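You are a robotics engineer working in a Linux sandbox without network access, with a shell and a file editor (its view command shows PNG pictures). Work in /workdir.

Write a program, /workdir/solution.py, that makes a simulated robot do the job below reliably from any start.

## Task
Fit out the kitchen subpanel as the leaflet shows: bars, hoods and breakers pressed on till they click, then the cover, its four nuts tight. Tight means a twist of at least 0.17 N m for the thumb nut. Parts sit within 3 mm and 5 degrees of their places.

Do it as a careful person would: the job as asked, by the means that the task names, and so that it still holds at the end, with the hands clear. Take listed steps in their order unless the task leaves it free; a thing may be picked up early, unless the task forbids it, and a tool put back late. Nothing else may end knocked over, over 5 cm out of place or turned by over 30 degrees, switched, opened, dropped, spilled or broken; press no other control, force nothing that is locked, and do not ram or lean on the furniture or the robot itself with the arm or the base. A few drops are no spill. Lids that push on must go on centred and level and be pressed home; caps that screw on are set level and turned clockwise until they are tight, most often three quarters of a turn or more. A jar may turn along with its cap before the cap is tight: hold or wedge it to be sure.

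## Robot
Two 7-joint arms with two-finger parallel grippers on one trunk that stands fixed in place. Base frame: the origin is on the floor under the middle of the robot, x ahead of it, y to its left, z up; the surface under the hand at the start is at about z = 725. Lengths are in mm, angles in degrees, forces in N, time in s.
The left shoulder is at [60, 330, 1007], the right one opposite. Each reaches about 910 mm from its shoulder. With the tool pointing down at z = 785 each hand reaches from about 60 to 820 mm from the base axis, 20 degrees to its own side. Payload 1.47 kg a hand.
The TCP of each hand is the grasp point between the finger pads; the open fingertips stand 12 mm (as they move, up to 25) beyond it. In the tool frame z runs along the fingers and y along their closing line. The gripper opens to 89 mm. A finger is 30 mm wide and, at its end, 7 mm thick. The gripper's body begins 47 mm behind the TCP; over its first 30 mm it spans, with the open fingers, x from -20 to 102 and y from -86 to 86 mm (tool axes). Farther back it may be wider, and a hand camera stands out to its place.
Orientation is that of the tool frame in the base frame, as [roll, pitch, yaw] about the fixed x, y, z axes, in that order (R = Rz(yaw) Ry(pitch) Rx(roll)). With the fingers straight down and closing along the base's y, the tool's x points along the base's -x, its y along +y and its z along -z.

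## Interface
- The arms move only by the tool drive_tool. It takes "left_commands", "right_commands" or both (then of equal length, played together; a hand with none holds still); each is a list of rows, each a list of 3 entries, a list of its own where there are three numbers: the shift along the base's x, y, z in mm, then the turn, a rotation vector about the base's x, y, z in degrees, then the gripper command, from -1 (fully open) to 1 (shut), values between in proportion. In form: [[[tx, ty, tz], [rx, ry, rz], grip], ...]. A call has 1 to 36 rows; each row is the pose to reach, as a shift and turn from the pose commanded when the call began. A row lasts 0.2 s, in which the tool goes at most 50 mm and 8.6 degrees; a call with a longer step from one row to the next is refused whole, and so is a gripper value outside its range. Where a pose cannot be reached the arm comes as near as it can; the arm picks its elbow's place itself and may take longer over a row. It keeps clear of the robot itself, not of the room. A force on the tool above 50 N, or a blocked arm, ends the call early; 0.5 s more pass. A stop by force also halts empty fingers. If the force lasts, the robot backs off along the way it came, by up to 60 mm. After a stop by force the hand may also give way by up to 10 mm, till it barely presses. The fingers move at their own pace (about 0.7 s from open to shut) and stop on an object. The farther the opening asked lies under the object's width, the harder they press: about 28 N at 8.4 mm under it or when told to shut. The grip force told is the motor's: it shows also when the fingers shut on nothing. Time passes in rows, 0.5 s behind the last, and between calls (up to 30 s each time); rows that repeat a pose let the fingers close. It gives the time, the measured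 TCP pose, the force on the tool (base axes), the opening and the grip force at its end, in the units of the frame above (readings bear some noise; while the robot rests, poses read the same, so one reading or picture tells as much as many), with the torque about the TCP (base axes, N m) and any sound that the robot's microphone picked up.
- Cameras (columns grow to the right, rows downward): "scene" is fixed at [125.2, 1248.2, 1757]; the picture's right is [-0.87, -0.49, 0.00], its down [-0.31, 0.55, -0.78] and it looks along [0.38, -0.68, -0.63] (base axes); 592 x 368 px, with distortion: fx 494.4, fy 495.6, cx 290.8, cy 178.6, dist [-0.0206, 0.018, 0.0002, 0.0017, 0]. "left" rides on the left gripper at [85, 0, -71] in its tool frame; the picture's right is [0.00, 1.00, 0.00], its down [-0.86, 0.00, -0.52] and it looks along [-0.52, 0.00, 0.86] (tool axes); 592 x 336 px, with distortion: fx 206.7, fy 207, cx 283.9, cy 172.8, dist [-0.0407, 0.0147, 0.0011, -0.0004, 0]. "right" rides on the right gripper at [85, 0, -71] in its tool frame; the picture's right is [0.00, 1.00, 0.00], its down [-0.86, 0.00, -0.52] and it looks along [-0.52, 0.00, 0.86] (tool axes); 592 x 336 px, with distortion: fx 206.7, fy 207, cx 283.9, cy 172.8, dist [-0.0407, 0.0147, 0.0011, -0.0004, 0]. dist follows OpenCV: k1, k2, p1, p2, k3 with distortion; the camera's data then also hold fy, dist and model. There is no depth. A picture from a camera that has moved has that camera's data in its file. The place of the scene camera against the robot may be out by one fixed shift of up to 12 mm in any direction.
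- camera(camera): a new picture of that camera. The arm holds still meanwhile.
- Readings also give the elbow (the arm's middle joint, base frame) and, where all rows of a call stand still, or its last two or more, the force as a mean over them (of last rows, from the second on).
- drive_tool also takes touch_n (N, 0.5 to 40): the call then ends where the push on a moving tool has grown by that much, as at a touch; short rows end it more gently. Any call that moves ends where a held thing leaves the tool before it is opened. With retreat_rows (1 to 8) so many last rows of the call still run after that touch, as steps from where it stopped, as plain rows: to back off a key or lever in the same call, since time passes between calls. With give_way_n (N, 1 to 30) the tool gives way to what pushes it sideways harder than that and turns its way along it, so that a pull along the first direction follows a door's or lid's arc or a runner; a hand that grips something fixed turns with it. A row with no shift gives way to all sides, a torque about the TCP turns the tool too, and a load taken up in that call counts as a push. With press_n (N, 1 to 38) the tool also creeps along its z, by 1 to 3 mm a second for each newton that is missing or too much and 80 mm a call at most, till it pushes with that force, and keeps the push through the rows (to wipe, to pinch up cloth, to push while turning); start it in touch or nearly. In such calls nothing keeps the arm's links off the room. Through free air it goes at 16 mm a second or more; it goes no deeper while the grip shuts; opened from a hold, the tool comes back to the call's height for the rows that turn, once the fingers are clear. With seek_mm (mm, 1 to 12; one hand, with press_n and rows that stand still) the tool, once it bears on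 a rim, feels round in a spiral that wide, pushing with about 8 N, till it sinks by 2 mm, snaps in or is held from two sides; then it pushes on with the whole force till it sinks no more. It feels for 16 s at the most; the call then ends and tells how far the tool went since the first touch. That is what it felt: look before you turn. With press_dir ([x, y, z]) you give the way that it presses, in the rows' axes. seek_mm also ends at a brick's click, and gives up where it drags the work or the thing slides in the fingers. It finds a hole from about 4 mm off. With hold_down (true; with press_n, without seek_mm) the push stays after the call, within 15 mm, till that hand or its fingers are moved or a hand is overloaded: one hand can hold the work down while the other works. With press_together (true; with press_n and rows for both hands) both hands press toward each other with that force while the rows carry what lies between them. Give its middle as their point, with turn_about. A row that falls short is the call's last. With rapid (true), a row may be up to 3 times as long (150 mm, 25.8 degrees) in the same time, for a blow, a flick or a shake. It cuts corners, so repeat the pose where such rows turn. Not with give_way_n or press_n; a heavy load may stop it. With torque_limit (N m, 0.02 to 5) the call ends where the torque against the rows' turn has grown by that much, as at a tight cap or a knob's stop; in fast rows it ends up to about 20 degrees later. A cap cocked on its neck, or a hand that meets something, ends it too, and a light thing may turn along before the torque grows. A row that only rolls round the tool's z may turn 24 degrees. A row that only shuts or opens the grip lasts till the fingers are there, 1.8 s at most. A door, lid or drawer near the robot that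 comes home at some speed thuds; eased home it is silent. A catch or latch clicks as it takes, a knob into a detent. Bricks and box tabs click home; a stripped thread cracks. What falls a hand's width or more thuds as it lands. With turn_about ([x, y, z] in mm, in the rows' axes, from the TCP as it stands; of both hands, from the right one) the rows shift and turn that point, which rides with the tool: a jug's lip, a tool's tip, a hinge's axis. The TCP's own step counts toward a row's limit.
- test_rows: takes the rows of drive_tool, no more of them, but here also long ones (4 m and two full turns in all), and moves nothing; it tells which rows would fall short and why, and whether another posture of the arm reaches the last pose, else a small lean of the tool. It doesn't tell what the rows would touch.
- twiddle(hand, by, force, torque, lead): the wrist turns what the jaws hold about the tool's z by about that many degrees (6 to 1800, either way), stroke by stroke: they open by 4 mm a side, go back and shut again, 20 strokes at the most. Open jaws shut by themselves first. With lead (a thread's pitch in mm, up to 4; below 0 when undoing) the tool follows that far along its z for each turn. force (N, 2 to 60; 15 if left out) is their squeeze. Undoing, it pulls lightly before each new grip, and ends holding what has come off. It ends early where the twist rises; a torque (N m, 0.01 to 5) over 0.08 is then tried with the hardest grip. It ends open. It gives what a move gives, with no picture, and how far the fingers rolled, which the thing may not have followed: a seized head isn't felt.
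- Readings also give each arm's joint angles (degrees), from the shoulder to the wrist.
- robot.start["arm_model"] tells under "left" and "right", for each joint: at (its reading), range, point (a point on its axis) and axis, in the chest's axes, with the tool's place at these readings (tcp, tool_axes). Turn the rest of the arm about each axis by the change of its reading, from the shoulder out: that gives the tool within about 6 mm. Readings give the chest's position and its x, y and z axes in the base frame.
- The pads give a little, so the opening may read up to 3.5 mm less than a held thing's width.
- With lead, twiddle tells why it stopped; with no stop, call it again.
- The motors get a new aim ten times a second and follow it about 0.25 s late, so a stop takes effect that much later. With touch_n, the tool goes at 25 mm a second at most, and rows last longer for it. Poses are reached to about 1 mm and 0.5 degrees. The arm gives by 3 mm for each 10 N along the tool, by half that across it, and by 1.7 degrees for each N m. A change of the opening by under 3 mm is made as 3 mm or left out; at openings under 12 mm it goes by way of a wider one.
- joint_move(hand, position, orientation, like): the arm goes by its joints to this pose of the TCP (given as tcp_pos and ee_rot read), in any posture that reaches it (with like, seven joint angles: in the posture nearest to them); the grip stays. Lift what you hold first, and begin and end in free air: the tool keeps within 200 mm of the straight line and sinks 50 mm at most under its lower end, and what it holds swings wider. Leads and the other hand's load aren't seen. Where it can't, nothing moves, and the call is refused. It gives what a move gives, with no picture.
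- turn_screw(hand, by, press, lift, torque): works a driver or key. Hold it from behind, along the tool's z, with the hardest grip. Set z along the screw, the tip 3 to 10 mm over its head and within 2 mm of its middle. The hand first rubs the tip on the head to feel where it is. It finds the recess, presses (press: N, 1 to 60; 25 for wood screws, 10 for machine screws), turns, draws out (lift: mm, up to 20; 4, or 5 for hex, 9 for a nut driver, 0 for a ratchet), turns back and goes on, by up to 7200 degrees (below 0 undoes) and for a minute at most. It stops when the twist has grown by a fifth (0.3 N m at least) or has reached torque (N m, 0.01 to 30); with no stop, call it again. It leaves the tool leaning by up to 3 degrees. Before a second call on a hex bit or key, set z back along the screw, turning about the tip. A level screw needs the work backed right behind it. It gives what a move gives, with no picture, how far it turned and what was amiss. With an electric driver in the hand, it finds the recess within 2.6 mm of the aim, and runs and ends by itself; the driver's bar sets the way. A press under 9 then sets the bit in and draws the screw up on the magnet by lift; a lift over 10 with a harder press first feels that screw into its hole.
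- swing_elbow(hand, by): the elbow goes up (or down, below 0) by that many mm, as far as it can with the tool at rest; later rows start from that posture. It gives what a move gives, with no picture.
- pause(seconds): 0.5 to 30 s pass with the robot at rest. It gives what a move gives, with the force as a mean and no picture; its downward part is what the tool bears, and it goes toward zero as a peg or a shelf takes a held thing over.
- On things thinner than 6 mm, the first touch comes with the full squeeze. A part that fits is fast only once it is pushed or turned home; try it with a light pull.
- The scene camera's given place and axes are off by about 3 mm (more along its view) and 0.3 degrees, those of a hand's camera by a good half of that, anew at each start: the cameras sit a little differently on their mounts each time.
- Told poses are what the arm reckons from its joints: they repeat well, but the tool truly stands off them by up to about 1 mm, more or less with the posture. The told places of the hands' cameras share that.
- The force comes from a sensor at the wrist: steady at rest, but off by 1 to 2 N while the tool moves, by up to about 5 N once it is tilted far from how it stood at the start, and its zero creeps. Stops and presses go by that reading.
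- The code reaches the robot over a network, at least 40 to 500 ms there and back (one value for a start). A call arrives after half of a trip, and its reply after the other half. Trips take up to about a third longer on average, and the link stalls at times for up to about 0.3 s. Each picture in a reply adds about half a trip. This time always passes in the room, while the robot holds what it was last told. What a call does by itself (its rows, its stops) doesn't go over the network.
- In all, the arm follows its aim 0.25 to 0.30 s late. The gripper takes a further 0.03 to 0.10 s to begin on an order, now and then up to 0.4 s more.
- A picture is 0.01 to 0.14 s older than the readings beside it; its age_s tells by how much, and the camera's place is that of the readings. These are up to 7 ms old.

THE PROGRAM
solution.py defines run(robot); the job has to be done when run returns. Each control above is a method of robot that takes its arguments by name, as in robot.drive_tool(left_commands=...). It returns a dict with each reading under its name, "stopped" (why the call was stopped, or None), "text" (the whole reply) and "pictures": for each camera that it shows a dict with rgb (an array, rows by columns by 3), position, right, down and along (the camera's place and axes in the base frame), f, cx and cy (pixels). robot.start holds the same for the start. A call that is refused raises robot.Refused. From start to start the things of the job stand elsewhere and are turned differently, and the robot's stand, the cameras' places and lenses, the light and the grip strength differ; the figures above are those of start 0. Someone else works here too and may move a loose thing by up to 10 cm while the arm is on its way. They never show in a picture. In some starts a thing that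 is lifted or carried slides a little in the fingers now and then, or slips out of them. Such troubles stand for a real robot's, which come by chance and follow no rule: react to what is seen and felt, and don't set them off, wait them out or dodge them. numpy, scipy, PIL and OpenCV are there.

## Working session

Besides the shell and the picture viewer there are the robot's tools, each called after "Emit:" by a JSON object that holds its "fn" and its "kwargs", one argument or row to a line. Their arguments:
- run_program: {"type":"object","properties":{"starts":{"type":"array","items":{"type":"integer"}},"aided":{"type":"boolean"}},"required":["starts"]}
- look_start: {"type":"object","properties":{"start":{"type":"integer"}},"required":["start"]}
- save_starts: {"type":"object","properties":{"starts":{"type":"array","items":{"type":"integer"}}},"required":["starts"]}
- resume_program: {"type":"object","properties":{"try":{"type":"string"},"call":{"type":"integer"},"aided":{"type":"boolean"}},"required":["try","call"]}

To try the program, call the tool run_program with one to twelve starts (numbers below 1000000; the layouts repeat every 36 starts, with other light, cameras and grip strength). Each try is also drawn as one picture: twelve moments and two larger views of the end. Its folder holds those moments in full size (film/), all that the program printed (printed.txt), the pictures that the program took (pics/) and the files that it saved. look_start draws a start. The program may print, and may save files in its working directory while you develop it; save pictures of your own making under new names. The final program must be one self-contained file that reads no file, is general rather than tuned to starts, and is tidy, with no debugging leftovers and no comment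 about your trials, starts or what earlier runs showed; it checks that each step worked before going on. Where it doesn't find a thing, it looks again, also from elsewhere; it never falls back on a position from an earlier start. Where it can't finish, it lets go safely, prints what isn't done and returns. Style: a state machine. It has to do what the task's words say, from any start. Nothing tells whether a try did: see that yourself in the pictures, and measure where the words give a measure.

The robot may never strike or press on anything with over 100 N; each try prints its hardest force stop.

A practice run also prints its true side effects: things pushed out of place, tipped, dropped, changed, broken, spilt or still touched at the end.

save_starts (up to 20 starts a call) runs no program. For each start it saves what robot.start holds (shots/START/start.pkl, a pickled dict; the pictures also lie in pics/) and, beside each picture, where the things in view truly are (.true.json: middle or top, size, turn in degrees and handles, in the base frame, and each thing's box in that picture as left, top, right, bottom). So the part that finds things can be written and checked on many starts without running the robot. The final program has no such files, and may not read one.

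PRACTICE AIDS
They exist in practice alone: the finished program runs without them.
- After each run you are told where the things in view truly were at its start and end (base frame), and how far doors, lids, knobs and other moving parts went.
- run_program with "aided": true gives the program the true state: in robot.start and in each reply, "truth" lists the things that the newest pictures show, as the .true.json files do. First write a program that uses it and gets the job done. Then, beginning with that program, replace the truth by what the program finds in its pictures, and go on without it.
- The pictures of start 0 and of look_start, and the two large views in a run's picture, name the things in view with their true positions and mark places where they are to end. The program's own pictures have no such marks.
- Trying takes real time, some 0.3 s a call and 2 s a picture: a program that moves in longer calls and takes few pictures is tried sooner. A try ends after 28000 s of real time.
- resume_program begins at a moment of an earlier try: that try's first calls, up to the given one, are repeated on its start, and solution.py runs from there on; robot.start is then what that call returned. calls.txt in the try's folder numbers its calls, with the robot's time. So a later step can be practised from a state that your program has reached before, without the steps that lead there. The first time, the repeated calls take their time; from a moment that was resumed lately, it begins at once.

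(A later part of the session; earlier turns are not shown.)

```bash
cd /workdir; wc -l src/*.py dev/*.py; cat src/p1*.py src/p2*.py
```

```text
   177 src/p1.py
   279 src/p2.py
   293 src/p3.py
   217 src/p4.py
   233 src/p5.py
   373 src/p6.py
     1 dev/arm32.py
    42 dev/base.py
     6 dev/build.py
    39 dev/col.py
    14 dev/e1.py
    26 dev/e2.py
    17 dev/e3.py
     5 dev/errs.py
    22 dev/fing.py
    43 dev/fing2.py
   120 dev/fitdims.py
    31 dev/geo.py
    92 dev/ik.py
    21 dev/kin.py
    14 dev/sheet.py
    27 dev/sim.py
    92 dev/tail.py
    41 dev/tdet.py
     7 dev/truth.py
    41 dev/x1.py
    34 dev/x2.py
    21 dev/x3.py
    16 dev/x4.py
    35 dev/x5.py
     7 dev/xc.py
  2386 total
"""Fits out the kitchen subpanel as its leaflet shows.

Both hand cameras survey the bench and every thing is matched with a model of its shape. A state
machine then works through the leaflet: bars, hoods, breakers, cover, nuts. Parts that lie on their
side are righted by passing them from hand to hand, and the enclosure is pulled nearer where a seat
is out of reach. Lengths are in mm, angles in degrees, forces in N; poses are 4 x 4 matrices.
"""
import itertools
from dataclasses import dataclass, replace
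from functools import cached_property

import cv2
import numpy as np
from scipy.spatial.transform import Rotation

BENCH = 725.0
WORK_AREA = np.array([[380.0, -520.0], [960.0, 880.0]])
HANDS = ("left", "right")
FULLY_OPEN = 88.8
X, Y, Z = np.eye(3)
inverse = np.linalg.inv
norm = np.linalg.norm


# ---------------------------------------------------------------- geometry

def frame(turn=(0, 0, 0), at=(0, 0, 0)):
    """Poses from rotation vectors and positions; both may be stacks."""
    turn, at = np.broadcast_arrays(np.asarray(turn, float), np.asarray(at, float))
    pose = np.tile(np.eye(4), turn.shape[:-1] + (1, 1))
    matrices = Rotation.from_rotvec(turn.reshape(-1, 3).copy(), degrees=True).as_matrix()
    pose[..., :3, :3] = matrices.reshape(turn.shape + (3,))
    pose[..., :3, 3] = at
    return pose


def shift(at):
    return frame(at=at)


def raised(pose, height):
    return shift(np.multiply.outer(height, Z)) @ pose


def backed(tool, distance):
    return tool @ shift(np.multiply.outer(distance, -Z))


def spin(angle):
    return frame(np.multiply.outer(angle, Z))


def from_axes(x, z, at):
    pose = shift(at)
    pose[..., :3, :3] = np.stack(np.broadcast_arrays(x, np.cross(z, x), z), -1)
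    return pose


def apply(pose, points):
    return np.asarray(points, float) @ pose[:3, :3].T + pose[:3, 3]


def turn_of(pose):
    return Rotation.from_matrix(pose[..., :3, :3]).as_rotvec(degrees=True)


def tilt_of(tool):
    """How far a tool leans from pointing straight down."""
    return np.degrees(np.arccos(np.clip(-tool[..., 2, 2], -1, 1)))


def unit(vector):
    return vector / np.maximum(norm(vector, axis=-1, keepdims=True), 1e-9)


def heading(vector):
    return np.degrees(np.arctan2(vector[..., 1], vector[..., 0]))


def wrap(angle):
    return (angle + 180) % 360 - 180


def ramp(value, zero, one):
    return np.clip((value - zero) / (one - zero), 0, 1)


def grid(*ranges):
    return np.stack(np.meshgrid(*ranges, indexing="ij"), -1).reshape(-1, len(ranges)).astype(float)


def steps(reach, step):
    return np.arange(-(reach // step), reach // step + 1) * step


class Boxes:
    """A set of oriented boxes, for collisions and lines of sight."""

    CORNERS = grid((-1, 1), (-1, 1), (-1, 1))

    def __init__(self, poses=(), halves=()):
        self.poses = np.reshape(poses, (-1, 4, 4))
        self.halves = np.reshape(halves, (-1, 3))

    @classmethod
    def spanning(cls, spans):
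        spans = np.array(spans, float)
        return cls(shift(spans.mean(2)), np.ptp(spans, axis=2) / 2)

    def __add__(self, other):
        return Boxes(np.concatenate([self.poses, other.poses]), np.concatenate([self.halves, other.halves]))

    def at(self, pose):
        return Boxes(pose @ self.poses, self.halves)

    def grown(self, margin):
        return Boxes(self.poses, np.maximum(self.halves + margin, 0))

    def corners(self):
        offsets = (self.CORNERS * self.halves[:, None]) @ self.poses[:, :3, :3].swapaxes(1, 2)
        return offsets + self.poses[:, None, :3, 3]

    def lowest(self, poses):
        """Height of the lowest corner for each of the poses."""
        return (poses[..., 2, :3] @ self.corners().reshape(-1, 3).T).min(-1) + poses[..., 2, 3]

    def hide(self, eye, points):
        """Which of the points lie behind a box, seen from the eye."""
        local = inverse(self.poses).astype(np.float32)
        start = local[:, :3, :3] @ points.T.astype(np.float32) + local[:, :3, 3:]
        ray = (local[:, :3, :3] @ eye + local[:, :3, 3]).astype(np.float32)[..., None] - start
        ray[ray == 0] = 1e-6
        half = self.halves.astype(np.float32)[..., None]
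        first, second = (-half - start) / ray, (half - start) / ray
        enter, leave = np.minimum(first, second).max(1), np.maximum(first, second).min(1)
        return ((leave > enter) & (leave > 0) & (enter < 1)).any(0)

    def gap(self, poses, other, enough=25.0):
        """Distance to the other boxes for each of the poses, by separating axes; negative in a collision."""
        poses = np.reshape(poses, (-1, 4, 4))
        result = np.full(len(poses), float(enough))
        into = inverse(other.poses)
        for box, half in zip(self.poses, self.halves):
            placed = poses @ box
            centres = np.einsum("bij,nj->nbi", into[:, :3], placed[:, :, 3])
            n, b = np.nonzero((np.abs(centres) - other.halves).max(2) < norm(half) + enough)
            axes = (into[b, :3, :3] @ placed[n, :3, :3]).swapaxes(1, 2)
            fixed = np.broadcast_to(np.eye(3), axes.shape)
            lines = np.concatenate([axes, fixed, np.cross(axes[:, :, None], fixed[:, None]).reshape(-1, 9, 3)], 1)
            apart = (np.abs(lines @ centres[n, b, :, None]) - np.abs(lines) @ other.halves[b, :, None])[..., 0]
            apart -= np.abs(lines @ axes.swapaxes(1, 2)) @ half
            length = norm(lines, axis=2)
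            np.minimum.at(result, n, np.where(length > 0.05, apart / (length + 1e-9), -np.inf).max(1))
        return result


def fingertip(opening):
    """How far the fingertips stand beyond the TCP."""
    return np.sqrt(55 ** 2 - (opening / 2 - 9) ** 2) - 30


def gripper(opening, wide=None):
    """The hand's boxes in the tool frame; with `wide`, all that it sweeps as it opens that far."""
    wide = opening if wide is None else min(wide, FULLY_OPEN)
    inner, outer, tip, back = opening / 2, wide / 2, fingertip(opening), fingertip(wide)
    spans = [((-26, 26), (-50, 50), (-85, -47)), ((-38, 38), (-51, 51), (-150, -85)),
             ((-57, -38), (-22, 22), (-133, -84)), ((70, 106), (-16, 16), (-97, -59)),
             ((30, 80), (-8, 8), (-128, -82)), ((-50, 50), (-50, 50), (-200, -150)),
             ((-100, 100), (-100, 100), (-300, -205))]
    for side in (1, -1):
        spans += [((-15, 15), (side * inner, side * (outer + 7.5)), (back - 40, tip)),
                  ((-12, 12), (side * (inner + 7), side * (outer + 13)), (back - 40, tip - 11)),
                  ((-18, 18), (side * (inner + 2), side * (outer + 22)), (-50, tip - 37)),
                  ((-12, 12), (side * (inner + 2), side * min(outer + 43, 87)), (-85, tip - 54))]
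    return Boxes.spanning(spans)


# ---------------------------------------------------------------- the things of the job

COLOURS = ("black", "grey", "dull", "metal", "green", "yellow", "brass", "blue", "red", "wood")
UPRIGHT, UPSIDE_DOWN = (0, 0, 0), (180, 0, 0)
X_DOWN, X_UP, Y_UP, Y_DOWN = (0, 90, 0), (0, -90, 0), (90, 0, 0), (-90, 0, 0)


@dataclass
class Solid:
    """A box or an upright cylinder. `edges` tells which of its edges show well: all, upper, top or none."""
    x: tuple
    y: tuple
    z: tuple
    colour: str = None
    edges: str = "all"
    weight: float = 1.0
    round: bool = False

    @property
    def span(self):
        return np.sort(np.array([self.x, self.y, self.z], float))

    @property
    def flat(self):
        return np.ptp(self.z) < 0.5

    def holds(self, points):
        low, high = self.span.T
        inside = ((points > low) & (points < high)).all(1)
        if self.round:
            inside &= norm(points[:, :2] - (low + high)[:2] / 2, axis=1) < (high - low)[0] / 2
        return inside


@dataclass
class Pinch:
    """Two faces to hold a thing by: their axis, their places on it, and points to aim the fingertips at.

    lean: how far the hand may lean while it fits the thing, if the pinch serves for that.
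    """
    axis: int
    span: tuple
    aims: list
    lean: float = -1


@dataclass
class Grasp:
    """The tool's pose in a thing's frame, and the thing's width between the fingers."""
    pose: np.ndarray
    width: float
    cost: float = 0.0
    fits: bool = False


def about(middle, half):
    return middle - half, middle + half


def peg(x, y, radius, z, colour=None, edges="top", weight=1.0):
    return Solid(about(x, radius), about(y, radius), z, colour, edges, weight, True)


def cells(low, high, step):
    count = max(1, round((high - low) / step))
    return low + (np.arange(count) + 0.5) * (high - low) / count


class Shape:
    """A model of solids with its origin in the middle of its foot.

    rests: the turns in which it can lie; symmetry: how often it repeats round its z; colour: its main
    colour; push: the height at which fingertips press it home, and their opening.
    """

    DIRECTIONS = np.stack([np.cos(2.39996 * np.arange(120)), np.sin(2.39996 * np.arange(120)), np.zeros(120)], 1)
    DIRECTIONS[:, 2] = np.tan(np.arcsin(cells(-1, 1, 2 / 120)))
    DIRECTIONS /= norm(DIRECTIONS, axis=1)[:, None]

    def __init__(self, name, colour, solids, step, rests=(UPRIGHT,), symmetry=1, pinches=(), push=None):
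        self.name, self.colour, self.solids, self.step = name, colour, solids, step
        self.symmetry, self.pinches, self.push = symmetry, pinches, push
        bodies = [solid for solid in solids if not solid.flat]
        self.boxes = Boxes.spanning([solid.span for solid in bodies])
        slimming = [np.ptp(solid.x) * 0.11 * solid.round * (X + Y) + 0.15 for solid in bodies]
        self.cores = self.boxes.grown(-np.array(slimming))
        spans = np.array([solid.span for solid in solids if solid.colour])
        self.bounds = Boxes.spanning([np.stack([spans[..., 0].min(0), spans[..., 1].max(0)], 1)])
        self.middle = self.bounds.poses[0, :3, 3]
        self.radius = norm(self.bounds.halves)
        self.rests = frame(rests) @ shift(-self.middle)
        self.rests[:, 2, 3] += BENCH - self.bounds.lowest(self.rests)
        self.turns = spin(np.arange(symmetry) * 360 / symmetry)

    def holds(self, points):
        return np.any([solid.holds(points) for solid in self.solids], 0)

    def joined(self, part, at):
        """This shape with a part fitted at a place."""
        solids = [replace(solid, x=at[0] + solid.span[0], y=at[1] + solid.span[1], z=at[2] + solid.span[2])
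                  for solid in part.solids]
        return Shape(self.name, part.colour if part.radius > 100 else self.colour, self.solids + solids, self.step)

    @cached_property
    def grasps(self):
        """The ways to hold it, from all sides of each pinch."""
        grasps = []
        for pinch in self.pinches:
            width, across = np.ptp(pinch.span), np.eye(3)[pinch.axis]
            first = from_axes(np.cross(across, np.roll(across, 1)), np.roll(across, 1), (0, 0, 0))
            turns = frame(np.multiply.outer(np.arange(0, 360, 15), across)) @ first
            poses = np.array([shift(aim + across * (np.mean(pinch.span) - across @ aim)) @ backed(turns @ spin(flip), back)
                              for aim in pinch.aims for flip in (0, 180)
                              for back in fingertip(width) - np.array([-4, 0, 4, 7])]).reshape(-1, 4, 4)
            pads = [grid(steps(14, 2), [side * (width / 2 - 1.5)], fingertip(width) - np.arange(1.5, 32, 2))
                    for side in (1, -1)]
            for pose in poses[gripper(width + 3, width + 14).gap(poses, self.boxes) > 1.2]:
                touching = [pad[self.holds(apply(pose, pad))] for pad in pads]
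                area = 4 * min(map(len, touching))
                if area >= 70:
                    lever = norm((apply(inverse(pose), self.middle) - touching[0].mean(0))[[0, 2]])
                    cost = 250 / area + lever / 25 + abs(touching[0][:, 0].mean()) / 10
                    grasps.append(Grasp(pose, width, cost, tilt_of(pose) < pinch.lean + 0.5))
        return grasps

    @cached_property
    def skin(self):
        """Samples of the surface: points, normals, colours, and their area as seen from each direction."""
        rows = []
        for solid in filter(lambda solid: solid.colour, self.solids):
            span = solid.span
            size = np.ptp(span, axis=1)
            step = min(self.step, np.sort(size)[1] / 2) if solid.weight > 1 else self.step
            tail = solid.weight, COLOURS.index(solid.colour)
            for axis, side in itertools.product(range(3), (0, 1)):
                if (solid.flat and (axis, side) != (2, 1)) or (solid.round and axis < 2):
                    continue
                points = grid(*[span[k, side:side + 1] if k == axis else cells(*span[k], step) for k in range(3)])
                normal, area = np.eye(3)[axis] * (2 * side - 1), size.prod() / size[axis] / len(points)
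                rows += [(*point, *normal, area, *tail) for point in points[solid.holds(points - 0.01 * normal)]]
            if solid.round and not solid.flat:
                wall = grid(cells(0, 2 * np.pi, 2 * step / size[0]), cells(*span[2], step))
                for angle, z in wall:
                    normal = np.array([np.cos(angle), np.sin(angle), 0])
                    point = span.mean(1) * (X + Y) + normal * size[0] / 2 + z * Z
                    rows.append((*point, *normal, np.pi * size[0] * size[2] / len(wall), *tail))
        rows = np.array(rows, np.float32)
        rows = rows[~self.holds(rows[:, :3] + 0.05 * rows[:, 3:6])]
        points, normals = rows[:, :3], rows[:, 3:6]
        visible = np.array([~self.cores.hide(1e4 * direction, points) | (normals @ direction < 0.15)
                            for direction in self.DIRECTIONS])
        return points, normals, rows[:, 8], visible * rows[:, 6] * rows[:, 7]

    @cached_property
    def edges(self):
        """Samples of the edges: points and directions."""
        points, directions, step = [], [], self.step / 2
        for solid in filter(lambda solid: solid.edges != "none", self.solids):
            span = solid.span
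            if solid.round:
                radius = np.ptp(solid.x) / 2
                angle = cells(0, 2 * np.pi, min(0.5, step / radius))
                out = np.stack([np.cos(angle), np.sin(angle), 0 * angle], 1)
                for z in span[2] if solid.edges == "all" else span[2, 1:]:
                    points.append(span.mean(1) * (X + Y) + radius * out + z * Z)
                    directions.append(np.cross(Z, out))
                continue
            for axis, ends in itertools.product(range(3), itertools.product((0, 1), (0, 1))):
                across = [k for k in range(3) if k != axis]
                top = axis < 2 and ends[1]
                wanted = top or solid.edges == "all" or (solid.edges == "upper" and axis == 2)
                if not wanted or (solid.flat and not top) or np.ptp(span[axis]) < 4:
                    continue
                line = np.tile(cells(span[axis, 0] + 0.7, span[axis, 1] - 0.7, step)[:, None], 3)
                line[:, across] = span[across, ends]
                probes = Boxes.CORNERS[::2, :2] @ np.eye(3)[across] * 0.3
                line = line[solid.flat | (sum(self.holds(line + probe) for probe in probes) % 2 == 1)]
                points.append(line)
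                directions.append(np.tile(np.eye(3)[axis], (len(line), 1)))
        return np.concatenate(points), np.concatenate(directions)


def breaker(name, colour, width, controls):
    side = about(0, width / 2)
    solids = [Solid(side, (-38, 38), (0, 46), colour), Solid(side, (-22, 22), (46, 58), colour), *controls]
    pinches = [Pinch(1, (-22, 22), [(x, 0, 52) for x in (0, -5, 5)], 30), Pinch(1, (-38, 38), [(0, 0, 14), (0, 0, 28)]),
               Pinch(0, side, [(0, 0, 34)]), Pinch(2, (0, 46), [(0, -40, 0), (0, 40, 0)])]
    return Shape(name, colour, solids, 6, (UPRIGHT, X_UP, X_DOWN, Y_UP, Y_DOWN), 1, pinches, (46, 54))


def bar(name, colour, length, screws):
    half = length / 2
    solids = [Solid((-half, half), (-9, 9), (0, 14), colour), Solid((4 - half, half - 4), (-5, 5), (14, 21), "metal")]
    solids += [peg(x, 0, 2.9, (21, 22)) for x in cells(5 - half, half - 5, (length - 10) / screws)]
    solids += [Solid((6 - half, half - 6), (-4, 4), (21, 21.3), None, "none")]
    middle, ends = [(x, 0, 7) for x in (0, -10, 10)], [(x, 0, 7) for x in (10 - half, half - 10)]
    pinches = [Pinch(1, (-9, 9), middle, 15), Pinch(1, (-9, 9), ends), Pinch(2, (0, 22), middle[:1] + ends)]
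    return Shape(name, colour, solids, 4, (UPRIGHT, Y_UP, UPSIDE_DOWN), 2, pinches, (22, 0))


def enclosure():
    solids = [Solid((-157.3, 157.3), (-102.3, 102.3), (0, 3), "dull", "none"),
              Solid((-130, 128), (-80, 10), (3, 15.5), "black", "none"),
              Solid((-100, 125), (-23, -3), (15.5, 17), "red", "none", 3)]
    for side in (1, -1):
        solids += [Solid((-160, 160), (side * 102.3, side * 105), (0, 65), "dull", "upper"),
                   Solid((side * 157.3, side * 160), (-102.3, 102.3), (0, 65), "dull", "upper")]
    for x, y in STUDS:
        a, b = np.sign([x, y])
        solids += [Solid((a * 130, a * 157.3), (b * 74.5, b * 102.3), (62, 65), "grey", "top"), peg(x, y, 3, (65, 77.5))]
    for x, y in LUGS:
        solids += [Solid(about(x, 11), about(y, 11), (3, 35.5), "black", "none"),
                   Solid(about(x, 8), about(y, 8), (35.5, 50.5), "grey", "top")]
    for x, half, pins in POSTS:
        solids += [Solid(about(x, half), about(53, 9), (3, 34), "black", "top"),
                   peg(x - pins, 53, 3, (34, 43)), peg(x + pins, 53, 3, (34, 43))]
    solids += [Solid((-77.9, 125.3), about(y, 2.4), (3, 26), "dull", "top") for y in (7.7, -77.7)]
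    solids += [Solid(about(slot(k), 0.8), about(-12.5, 8), (17, 31), "red", "top") for k in range(1, 9)]
    return Shape("enclosure", "black", solids, 12)


def cover():
    solids = [Solid((-160, 160), y, (0, 2), "grey", "top") for y in ((-105, -58.5), (-11.4, 105))]
    solids += [Solid(x, (-58.5, -11.4), (0, 2), "grey", "top") for x in ((-160, -79.6), (126.8, 160))]
    solids += [Solid((-35, 35), (7.5, 21.5), (2, 28), "black", "none", 2), Solid((-75, 75), (60, 80), (2, 2.2))]
    solids += [peg(x, y, 3.6, (2, 2.1)) for x, y in STUDS]
    pinches = [Pinch(1, (7.5, 21.5), [(0, 0, 12)], 15), Pinch(0, (-35, 35), [(0, 14.5, 12)], 15)]
    return Shape("cover", "grey", solids, 12, pinches=pinches)


def slot(number):
    return -65.0 + 25.4 * (number - 1)


STUDS = [(-143, -88), (143, 88), (143, -88), (-143, 88)]
LUGS = [(-116, -11), (-116, -59)]
POSTS = [(-55, 50, 35), (65, 36, 22)]
LABEL = Solid((-9, 9), (-20, -11), (58, 58.2), "grey", "top", 2)
ENCLOSURE, COVER = enclosure(), cover()
LEAFLET = Shape("leaflet", "grey", [Solid((-211, 211), (0, 3), (0, 302), "grey"),
                                    Solid((-211, 211), (3, 150), (0, 302), None, "none")], 16, [(-30, 0, 0)])
NEUTRAL_BAR, GROUND_BAR = bar("neutral bar", "grey", 100, 8), bar("ground bar", "green", 72, 6)
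SINGLE = breaker("single breaker", "black", 24.7, [Solid((-6, 6), (-9, -1), (58, 67), "blue", "all", 4), LABEL])
DOUBLE = breaker("double breaker", "black", 50.1, [Solid((-19, 19), (-9, -1), (58, 67), "red", "all", 4), LABEL])
GROUND_FAULT = breaker("ground fault breaker", "grey", 24.7, [
    Solid((-6, 6), (-9, -1), (58, 67), "black", "all", 4), Solid((-6.5, 6.5), (8, 17), (58, 60.5), "yellow", "top", 4)])
HOOD = Shape("hood", "yellow", [Solid((-11.5, 11.5), (-11.5, 11.5), (0, 19), "yellow")], 4, (UPRIGHT, Y_UP), 4,
             [Pinch(1, (-11.5, 11.5), [(x, 0, 10) for x in (0, -7, 7)], 15), Pinch(2, (0, 19), [(0, 0, 0)])], (19, 0))
NUT = Shape("nut", "brass", [peg(0, 0, 12, (6, 16), "brass", "all"), peg(0, 0, 7, (0, 6), "brass", "none"),
                             peg(0, 0, 3.2, (16, 16.1))], 3, (UPRIGHT, Y_UP, UPSIDE_DOWN), 24,
            [Pinch(1, (-12, 12), [(0, 0, 11)], 0), Pinch(1, (-12, 12), [(7, 0, 11)])])

# The leaflet's steps: each part with the place of its foot in the enclosure.
STEPS = [
    [(NEUTRAL_BAR, (POSTS[0][0], 53, 34)), (GROUND_BAR, (POSTS[1][0], 53, 34))],
    [(HOOD, (x, y, 35.5)) for x, y in LUGS],
    [(DOUBLE, (slot(1.5), -35, 16))],
    [(GROUND_FAULT, (slot(k), -35, 16)) for k in (3, 6)],
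    [(SINGLE, (slot(k), -35, 16)) for k in (4, 5, 7, 8)],
    [(COVER, (0, 0, 65))],
    [(NUT, (x, y, 67)) for x, y in STUDS],
]


@dataclass(eq=False)
class Thing:
    """A thing of the job, with its pose while that is known."""
    shape: Shape
    pose: np.ndarray = None

    @property
    def middle(self):
        return apply(self.pose, self.shape.middle)


def boxes_of(things, kind="boxes"):
    return sum((getattr(thing.shape, kind).at(thing.pose) for thing in things if thing.pose is not None), Boxes())
```

```bash
cd /workdir; cat src/p3*.py
```

```text
# ---------------------------------------------------------------- seeing

CELL = 3.0
CELLS = np.stack(np.meshgrid(*[np.arange(*span, CELL) for span in WORK_AREA.T], BENCH, indexing="ij"), -1)[:, :, 0]
LYING = (5, 5, 1, 0.05, 0.05, 5)


def sample(image, pixels):
    pixels = np.ascontiguousarray(pixels, np.float32)
    return cv2.remap(image, pixels, None, cv2.INTER_LINEAR)


class View:
    """One picture, freed of distortion. `wood` is the bench's warmth of colour in this camera, if known."""

    def __init__(self, picture, offset, hands, wood=None):
        lens = np.array([[picture["f"], 0, picture["cx"]], [0, picture["fy"], picture["cy"]], [0, 0, 1]])
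        axes = Rotation.from_matrix(np.array([picture["right"], picture["down"], picture["along"]]).T).as_matrix()
        self.size = picture["rgb"].shape[1::-1]
        maps = cv2.initUndistortRectifyMap(lens, np.array(picture["dist"]), None, lens, self.size, cv2.CV_32FC1)
        rgb = cv2.remap(picture["rgb"].astype(np.float32), *maps, cv2.INTER_CUBIC, borderMode=cv2.BORDER_REPLICATE)
        self.rgb = cv2.GaussianBlur(np.maximum(rgb, 0), (0, 0), 0.7)
        self.eye = np.array(picture["position"]) + offset
        self.matrix = lens @ np.c_[axes.T, -axes.T @ self.eye]
        self.hands, self.wood = hands, wood

    def project(self, points):
        """Pixels of the points; those behind the camera land outside the picture."""
        homogeneous = points @ self.matrix[:, :3].T + self.matrix[:, 3]
        depth = homogeneous[..., 2:]
        return np.where(depth > 5, homogeneous[..., :2] / np.maximum(depth, 5), -1e3)

    def shows(self, points, border=6):
        pixels = self.project(points)
        return ((pixels > border) & (pixels < np.subtract(self.size, border))).all(-1)

    def free_of(self, boxes):
        """A mask of the pixels that neither these boxes nor the hands cover."""
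        mask = np.ones(self.size[::-1], np.float32)
        for corners in (boxes.grown(1) + self.hands).corners():
            points = np.linspace(corners[:, None], corners[None], 5).reshape(-1, 3)
            points = points[points @ self.matrix[2, :3] + self.matrix[2, 3] > 20]
            if len(points) > 2:
                cv2.fillConvexPoly(mask, cv2.convexHull(self.project(points).round().astype(np.int32)), 0)
        return mask

    @cached_property
    def bench(self):
        """The colour of the bench, which sets the white balance and the exposure."""
        points = grid(np.arange(430, 950, 6), np.arange(-380, 720, 6), [BENCH])
        rgb = sample(self.rgb, self.project(points[self.shows(points)])[None, :30000])[0] + 5
        warmth = np.log(rgb[:, 0] / rgb[:, 2])
        wood = np.percentile(warmth, 80) if self.wood is None else self.wood
        return np.median(rgb[np.argsort(np.abs(warmth - wood))[:max(50, (np.abs(warmth - wood) < 0.12).sum())]], 0) - 5

    @cached_property
    def colours(self):
        """For each of COLOURS, how well each pixel fits it, from -1 to 1."""
        red, light, blue = np.log(self.rgb / self.bench + 0.04).transpose(2, 0, 1)
        red, blue = red - light, blue - light
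        cool, tinted = blue - red, ramp(red, -0.3, -0.45)
        dull = ramp(cool, 0.12, 0.32) * (1 - tinted)
        gold = ramp(blue, -0.12, -0.28) * ramp(red, -0.22, -0.1) * ramp(red, 0.45, 0.3)
        vivid = ramp(blue - 0.3 * light, -0.45, -0.7)
        fits = dict(black=ramp(light, -0.3, -0.55) * ramp(cool, 0.0, 0.2) * (1 - tinted),
                    grey=dull * ramp(light, -0.8, -0.45), dull=dull, metal=np.maximum(dull, ramp(light, 0.05, 0.25)),
                    green=ramp(red, -0.14, -0.3) * ramp(blue + 0.3 * red, 0.2, 0.05) * ramp(blue - red / 2, -0.12, 0.0),
                    yellow=gold * (0.55 + 0.45 * vivid), brass=gold * (1 - 0.45 * vivid),
                    blue=ramp(cool, 0.55, 0.8) * ramp(blue, 0.3, 0.45), red=ramp(red, 0.1, 0.35) * ramp(light, -0.1, -0.35),
                    wood=ramp(np.abs(cool + 0.02), 0.25, 0.15) * ramp(red, -0.2, -0.12))
        return 2 * np.stack([fits[colour] for colour in COLOURS]).astype(np.float32) - 1

    @cached_property
    def slopes(self):
        """The structure tensor of the picture, and a gain that evens out dark and light."""
        dx, dy = (cv2.Sobel(self.rgb, cv2.CV_32F, *order) / 8 for order in ((1, 0), (0, 1)))
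        gain = 7 / np.sqrt(cv2.GaussianBlur(self.rgb.mean(2), (0, 0), 2) + 12)
        return np.stack([(dx * dx).sum(2), 2 * (dx * dy).sum(2), (dy * dy).sum(2), gain], -1)

    def contrast(self, pixels, normals):
        """Strength of the picture's edges across the normals at pixels[..., n, :], and the gain there."""
        xx, xy, yy, gain = np.moveaxis(sample(self.slopes, pixels), -1, 0)
        x, y = normals.T.astype(np.float32)
        return np.sqrt(np.maximum(xx * x * x + xy * x * y + yy * y * y, 0)), gain


def varied(pose, pivot, axes, moves):
    """The pose after each of the moves: a shift along the axes and a turn about them through the pivot."""
    return frame(moves[..., 3:] @ axes.T, pivot + moves[..., :3] @ axes.T) @ shift(-pivot) @ pose


def level_moves(reach, step, angles):
    return grid(steps(reach, step), steps(reach, step), [0], [0], [0], angles)


class Matcher:
    """Finds poses in which a shape covers pixels of its own colours, leaving out what other things cover."""

    def __init__(self, views, others):
        self.views, self.others, self.maps = views, others, {}

    def evidence(self, view):
        if view not in self.maps:
            free = view.free_of(self.others)
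            free[[0, -1]] = free[:, [0, -1]] = 0
            self.maps[view] = np.stack(np.broadcast_arrays(view.colours * free, free), -1)
        return self.maps[view]

    def best_views(self, point, most=4):
        views = [view for view in self.views if view.shows(point, -20) and not view.hands.hide(view.eye, point[None])[0]]
        return sorted(views, key=lambda view: norm(view.eye - point))[:most] or self.views[-1:]

    def score(self, shape, poses, views):
        """For each pose: the area that fits less the area that doesn't, the area seen, and the whole area."""
        points, normals, colours, areas = shape.skin
        total = np.zeros((3, len(poses)))
        points4 = np.c_[points, np.ones(len(points), np.float32)].T
        for view in views:
            width, height = view.size
            eyes = np.einsum("nji,nj->ni", poses[:, :3, :3], view.eye - poses[:, :3, 3]).astype(np.float32)
            facing = np.maximum(eyes @ normals.T - (normals * points).sum(1), 0)
            facing /= np.sqrt((eyes ** 2).sum(1)[:, None] - 2 * eyes @ points.T + (points ** 2).sum(1))
            weights = facing * areas[((eyes - shape.middle) @ Shape.DIRECTIONS.T).argmax(1)]
            u, v, depth = ((view.matrix @ poses).astype(np.float32) @ points4).swapaxes(0, 1)
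            depth = np.maximum(depth, 5)
            found = cv2.remap(self.evidence(view).reshape(-1, width, 2), np.clip(u / depth, 0, width),
                              np.clip(v / depth, 0, height - 1) + colours * height, cv2.INTER_LINEAR)
            total += (weights * found[..., 0]).sum(1), (weights * found[..., 1]).sum(1), weights.sum(1)
        return total / len(views)

    def climb(self, shape, pose, views, step):
        for _ in range(12):
            moves = level_moves(step, step, steps(1, 1) * np.degrees(step / max(shape.radius, 25)))
            poses = varied(pose, apply(pose, shape.middle), np.eye(3), moves)
            best = self.score(shape, poses, views)[0].argmax()
            pose, step = poses[best], step if moves[best].any() else step / 2
            if step < 0.7:
                break
        return pose

    def guesses(self, shape, spot, views):
        """For each way of lying, the poses near a spot that fit the colours best."""
        step = max(shape.radius / 9, 3)
        for number, rest in enumerate(shape.rests):
            angles = np.arange(0, 360 / (1 if number else shape.symmetry), 15)
            poses = frame(np.multiply.outer(angles, Z), np.append(spot[:2], 0)) @ rest
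            poses = (shift(level_moves(step, step, [0])[:, None, :3]) @ poses).reshape(-1, 4, 4)
            gains = self.score(shape, poses, views)[0]
            first = poses[gains.argmax()]
            unlike = norm(turn_of(poses @ inverse(first)), axis=1) > 100
            yield self.climb(shape, first, views, step)
            if unlike.any():
                yield self.climb(shape, poses[unlike][gains[unlike].argmax()], views, step)

    def recognise(self, shape, spot):
        """The pose near a spot that fits colours and edges best, with its merit; (0, None) if none does."""
        views = self.best_views(np.append(spot[:2], BENCH + 15))
        poses = np.array(list(self.guesses(shape, spot, views)))
        gain, seen, whole = self.score(shape, poses, views)
        share, best = gain / np.maximum(seen, 0.4 * whole), (0, None)
        promise = np.sqrt(whole) * (share + 0.3)
        for k in np.flatnonzero((share > 0) & (promise > 0.65 * promise.max())):
            pose, met = align(shape, poses[k], views, self.others.grown(-0.5), LYING)
            if promise[k] * met > best[0] and (met > 0.4 or shape is LEAFLET):
                best = promise[k] * met, pose
        return best

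    def plan_view(self, colour, height):
        """A map of the work area, seen from above: how much of each cell at that height has the colour."""
        total = 0
        for view in self.views:
            points = CELLS + height * Z
            steepness = ramp(norm(points - view.eye, axis=2) / (view.eye[2] - BENCH), 2.4, 1.2)
            total += sample(self.evidence(view)[COLOURS.index(colour)], view.project(points)) * steepness[..., None]
        return total.sum(2) / (2 * total[..., 1] + 0.2)

    @cached_property
    def on_bench(self):
        return (self.plan_view("wood", 0) > 0.5).mean(0) > 0.1

    def spots(self, shape, count):
        """Places on the bench where the shape's main colour gathers."""
        fits = self.plan_view(shape.colour, min(2 * shape.bounds.halves.min(), 25)) * self.on_bench
        blur = shape.radius / 3 / CELL
        fits = cv2.GaussianBlur(fits, (0, 0), blur) - cv2.GaussianBlur(fits, (0, 0), 4 * blur) * (shape.radius < 100)
        spots = []
        while len(spots) < count and fits.max() > 0.02:
            spots.append(CELLS.reshape(-1, 3)[fits.argmax()])
            fits[norm(CELLS - spots[-1], axis=2) < max(shape.radius * 0.8, 20)] = 0
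        return spots


def align(model, pose, views, blockers, spread, axes=np.eye(3), tries=None):
    """Lays a model's edges on those in the views; gives the pose and the share of edges that were met.

    spread: how far the pose may be off, along and about the axes; tries: moves to compare first.
    """
    pivot, move, start, share = apply(pose, model.middle), np.zeros(6), pose, 0.0

    def visible(pose):
        points, directions = model.edges
        points, directions = apply(pose, points), directions @ pose[:3, :3].T
        for view in views:
            along = view.project(points + directions) - view.project(points)
            index = np.flatnonzero(view.shows(points) & (norm(along, axis=1) > 0.25))
            index = index[~(blockers + view.hands + model.cores.at(pose)).hide(view.eye, points[index])]
            if len(index):
                yield view, index, along[index, ::-1] * (1, -1) / norm(along[index], axis=1)[:, None]

    if tries is not None:
        poses, merit = varied(pose, pivot, axes, tries), np.zeros(len(tries))
        for view, index, normals in visible(pose):
            points = model.edges[0][index] @ poses[:, :3, :3].swapaxes(1, 2) + poses[:, None, :3, 3]
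            contrast = np.multiply(*view.contrast(view.project(points), normals))
            merit += (contrast / (contrast + 5)).sum(1)
        best = (merit * (1 - 0.02 * norm(tries / spread, axis=1))).argmax()
        move, start = tries[best], poses[best]
    for reach in (3, 2, 1.5, 1.5):
        rows, offsets = [], np.arange(-reach - 0.5, reach + 0.6, 0.5)
        for view, index, normals in visible(start):
            points = apply(start, model.edges[0][index])
            pixels = view.project(points)
            along = normals[:, ::-1] * (1, -1)
            across = pixels + offsets[:, None, None] * normals
            profile, gain = np.mean([view.contrast(across + k * along, normals) for k in (-1, 0, 1)], 0)
            profile *= gain.mean(0)
            before, middle, after = profile[:-2], profile[1:-1], profile[2:]
            merit = ((middle >= before) & (middle > after)) * np.sqrt(middle) * np.exp(-(offsets[1:-1, None] / reach) ** 2)
            peak = merit.argmax(0), np.arange(len(index))
            bend = np.minimum(before[peak] - 2 * middle[peak] + after[peak], -1e-6)
            error = offsets[1:-1][peak[0]] + np.clip((before[peak] - after[peak]) / bend, -1, 1) / 4
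            pull = np.stack([((view.project(points + axis / 10) - pixels) * normals).sum(1) * 10 for axis in np.eye(3)], 1)
            jacobian = np.c_[pull @ axes, np.radians(np.cross(points - apply(start, model.middle), pull) @ axes)]
            rows.append(np.c_[jacobian, error, ramp(middle[peak], 1.5, 8) * (merit[peak] > 0)])
        if not rows:
            return pose, 0.0
        rows, change, prior = np.concatenate(rows), np.zeros(6), 1 / np.square(spread)
        jacobian, error, trust = rows[:, :6], rows[:, 6], rows[:, 7]
        for _ in range(4):
            weights = trust / (1 + ((jacobian @ change - error) / (reach / 4)) ** 2) / 1.5
            change = np.linalg.solve(jacobian.T @ (jacobian * weights[:, None]) + np.diag(prior),
                                     jacobian.T @ (weights * error) - prior * move)
        move = move + change
        start = varied(pose, pivot, axes, move)
        share = np.mean((np.abs(jacobian @ change - error) < 0.7) * ramp(trust, 0, 0.3))
    return start, share


def detect(missing, known, views):
    """Gives a pose to those of the missing things that the views show beside the known ones."""
    large = [thing for thing in missing if thing.shape.radius > 100]
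    for group in [[thing] for thing in large] + [[thing for thing in missing if thing not in large]]:
        for _ in range(5):
            wanted = [thing for thing in group if thing.pose is None]
            matcher, candidates = Matcher(views, boxes_of(known + missing)), []
            for shape in dict.fromkeys(thing.shape for thing in wanted):
                alike = sum(thing.shape.colour == shape.colour for thing in wanted)
                found = [matcher.recognise(shape, spot) for spot in matcher.spots(shape, alike + 3)]
                candidates += [(merit, shape, pose) for merit, pose in found if merit]
            taken, waiting = [], set()
            for _, shape, pose in sorted(candidates, key=lambda entry: -entry[0]):
                open_ones = [thing for thing in wanted if thing.shape is shape and thing.pose is None]
                if not open_ones or shape in waiting:
                    continue
                gap = shape.boxes.gap(pose, boxes_of(taken))[0]
                if gap > 8 and shape.boxes.gap(pose, boxes_of(known + missing))[0] > -8:
                    open_ones[0].pose = pose
                    taken.append(open_ones[0])
                elif gap > -12:
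                    waiting.add(shape)
            if not taken:
                break


class OpenFingers:
    """The outline of the open fingers in the tool frame, which shows where a hand's camera truly sits."""

    LINES = np.array([[(15, 46.3, 10.15), (15, 50.3, 10.15)], [(10, 44.4, 10.15), (-10, 44.4, 10.15)],
                      [(-14.27, 44.4, 4.5), (-14.27, 44.4, -21.5)], [(15, 52.05, 8.5), (15, 52.05, -0.5)],
                      [(15, 52.56, -5.5), (15, 53.11, -20.5)]])
    LINES = np.concatenate([LINES, LINES * (1, -1, 1)])
    WAYS = LINES[:, 1] - LINES[:, 0]
    edges = np.linspace(LINES[:, 0], LINES[:, 1], 8).reshape(-1, 3), np.tile(WAYS / norm(WAYS, axis=1)[:, None], (8, 1))
    middle, cores = np.zeros(3), Boxes()

    @classmethod
    def camera_offset(cls, picture, tool):
        tries = grid(steps(5, 1), steps(4, 1), steps(5, 1), [0], [0], [0])
        view = View(picture, np.zeros(3), Boxes())
        pose, _ = align(cls, tool, [view], Boxes(), (3, 3, 3, 0.01, 0.01, 0.01), tool[:3, :3], tries)
        return (inverse(pose) @ tool)[:3, 3]
```

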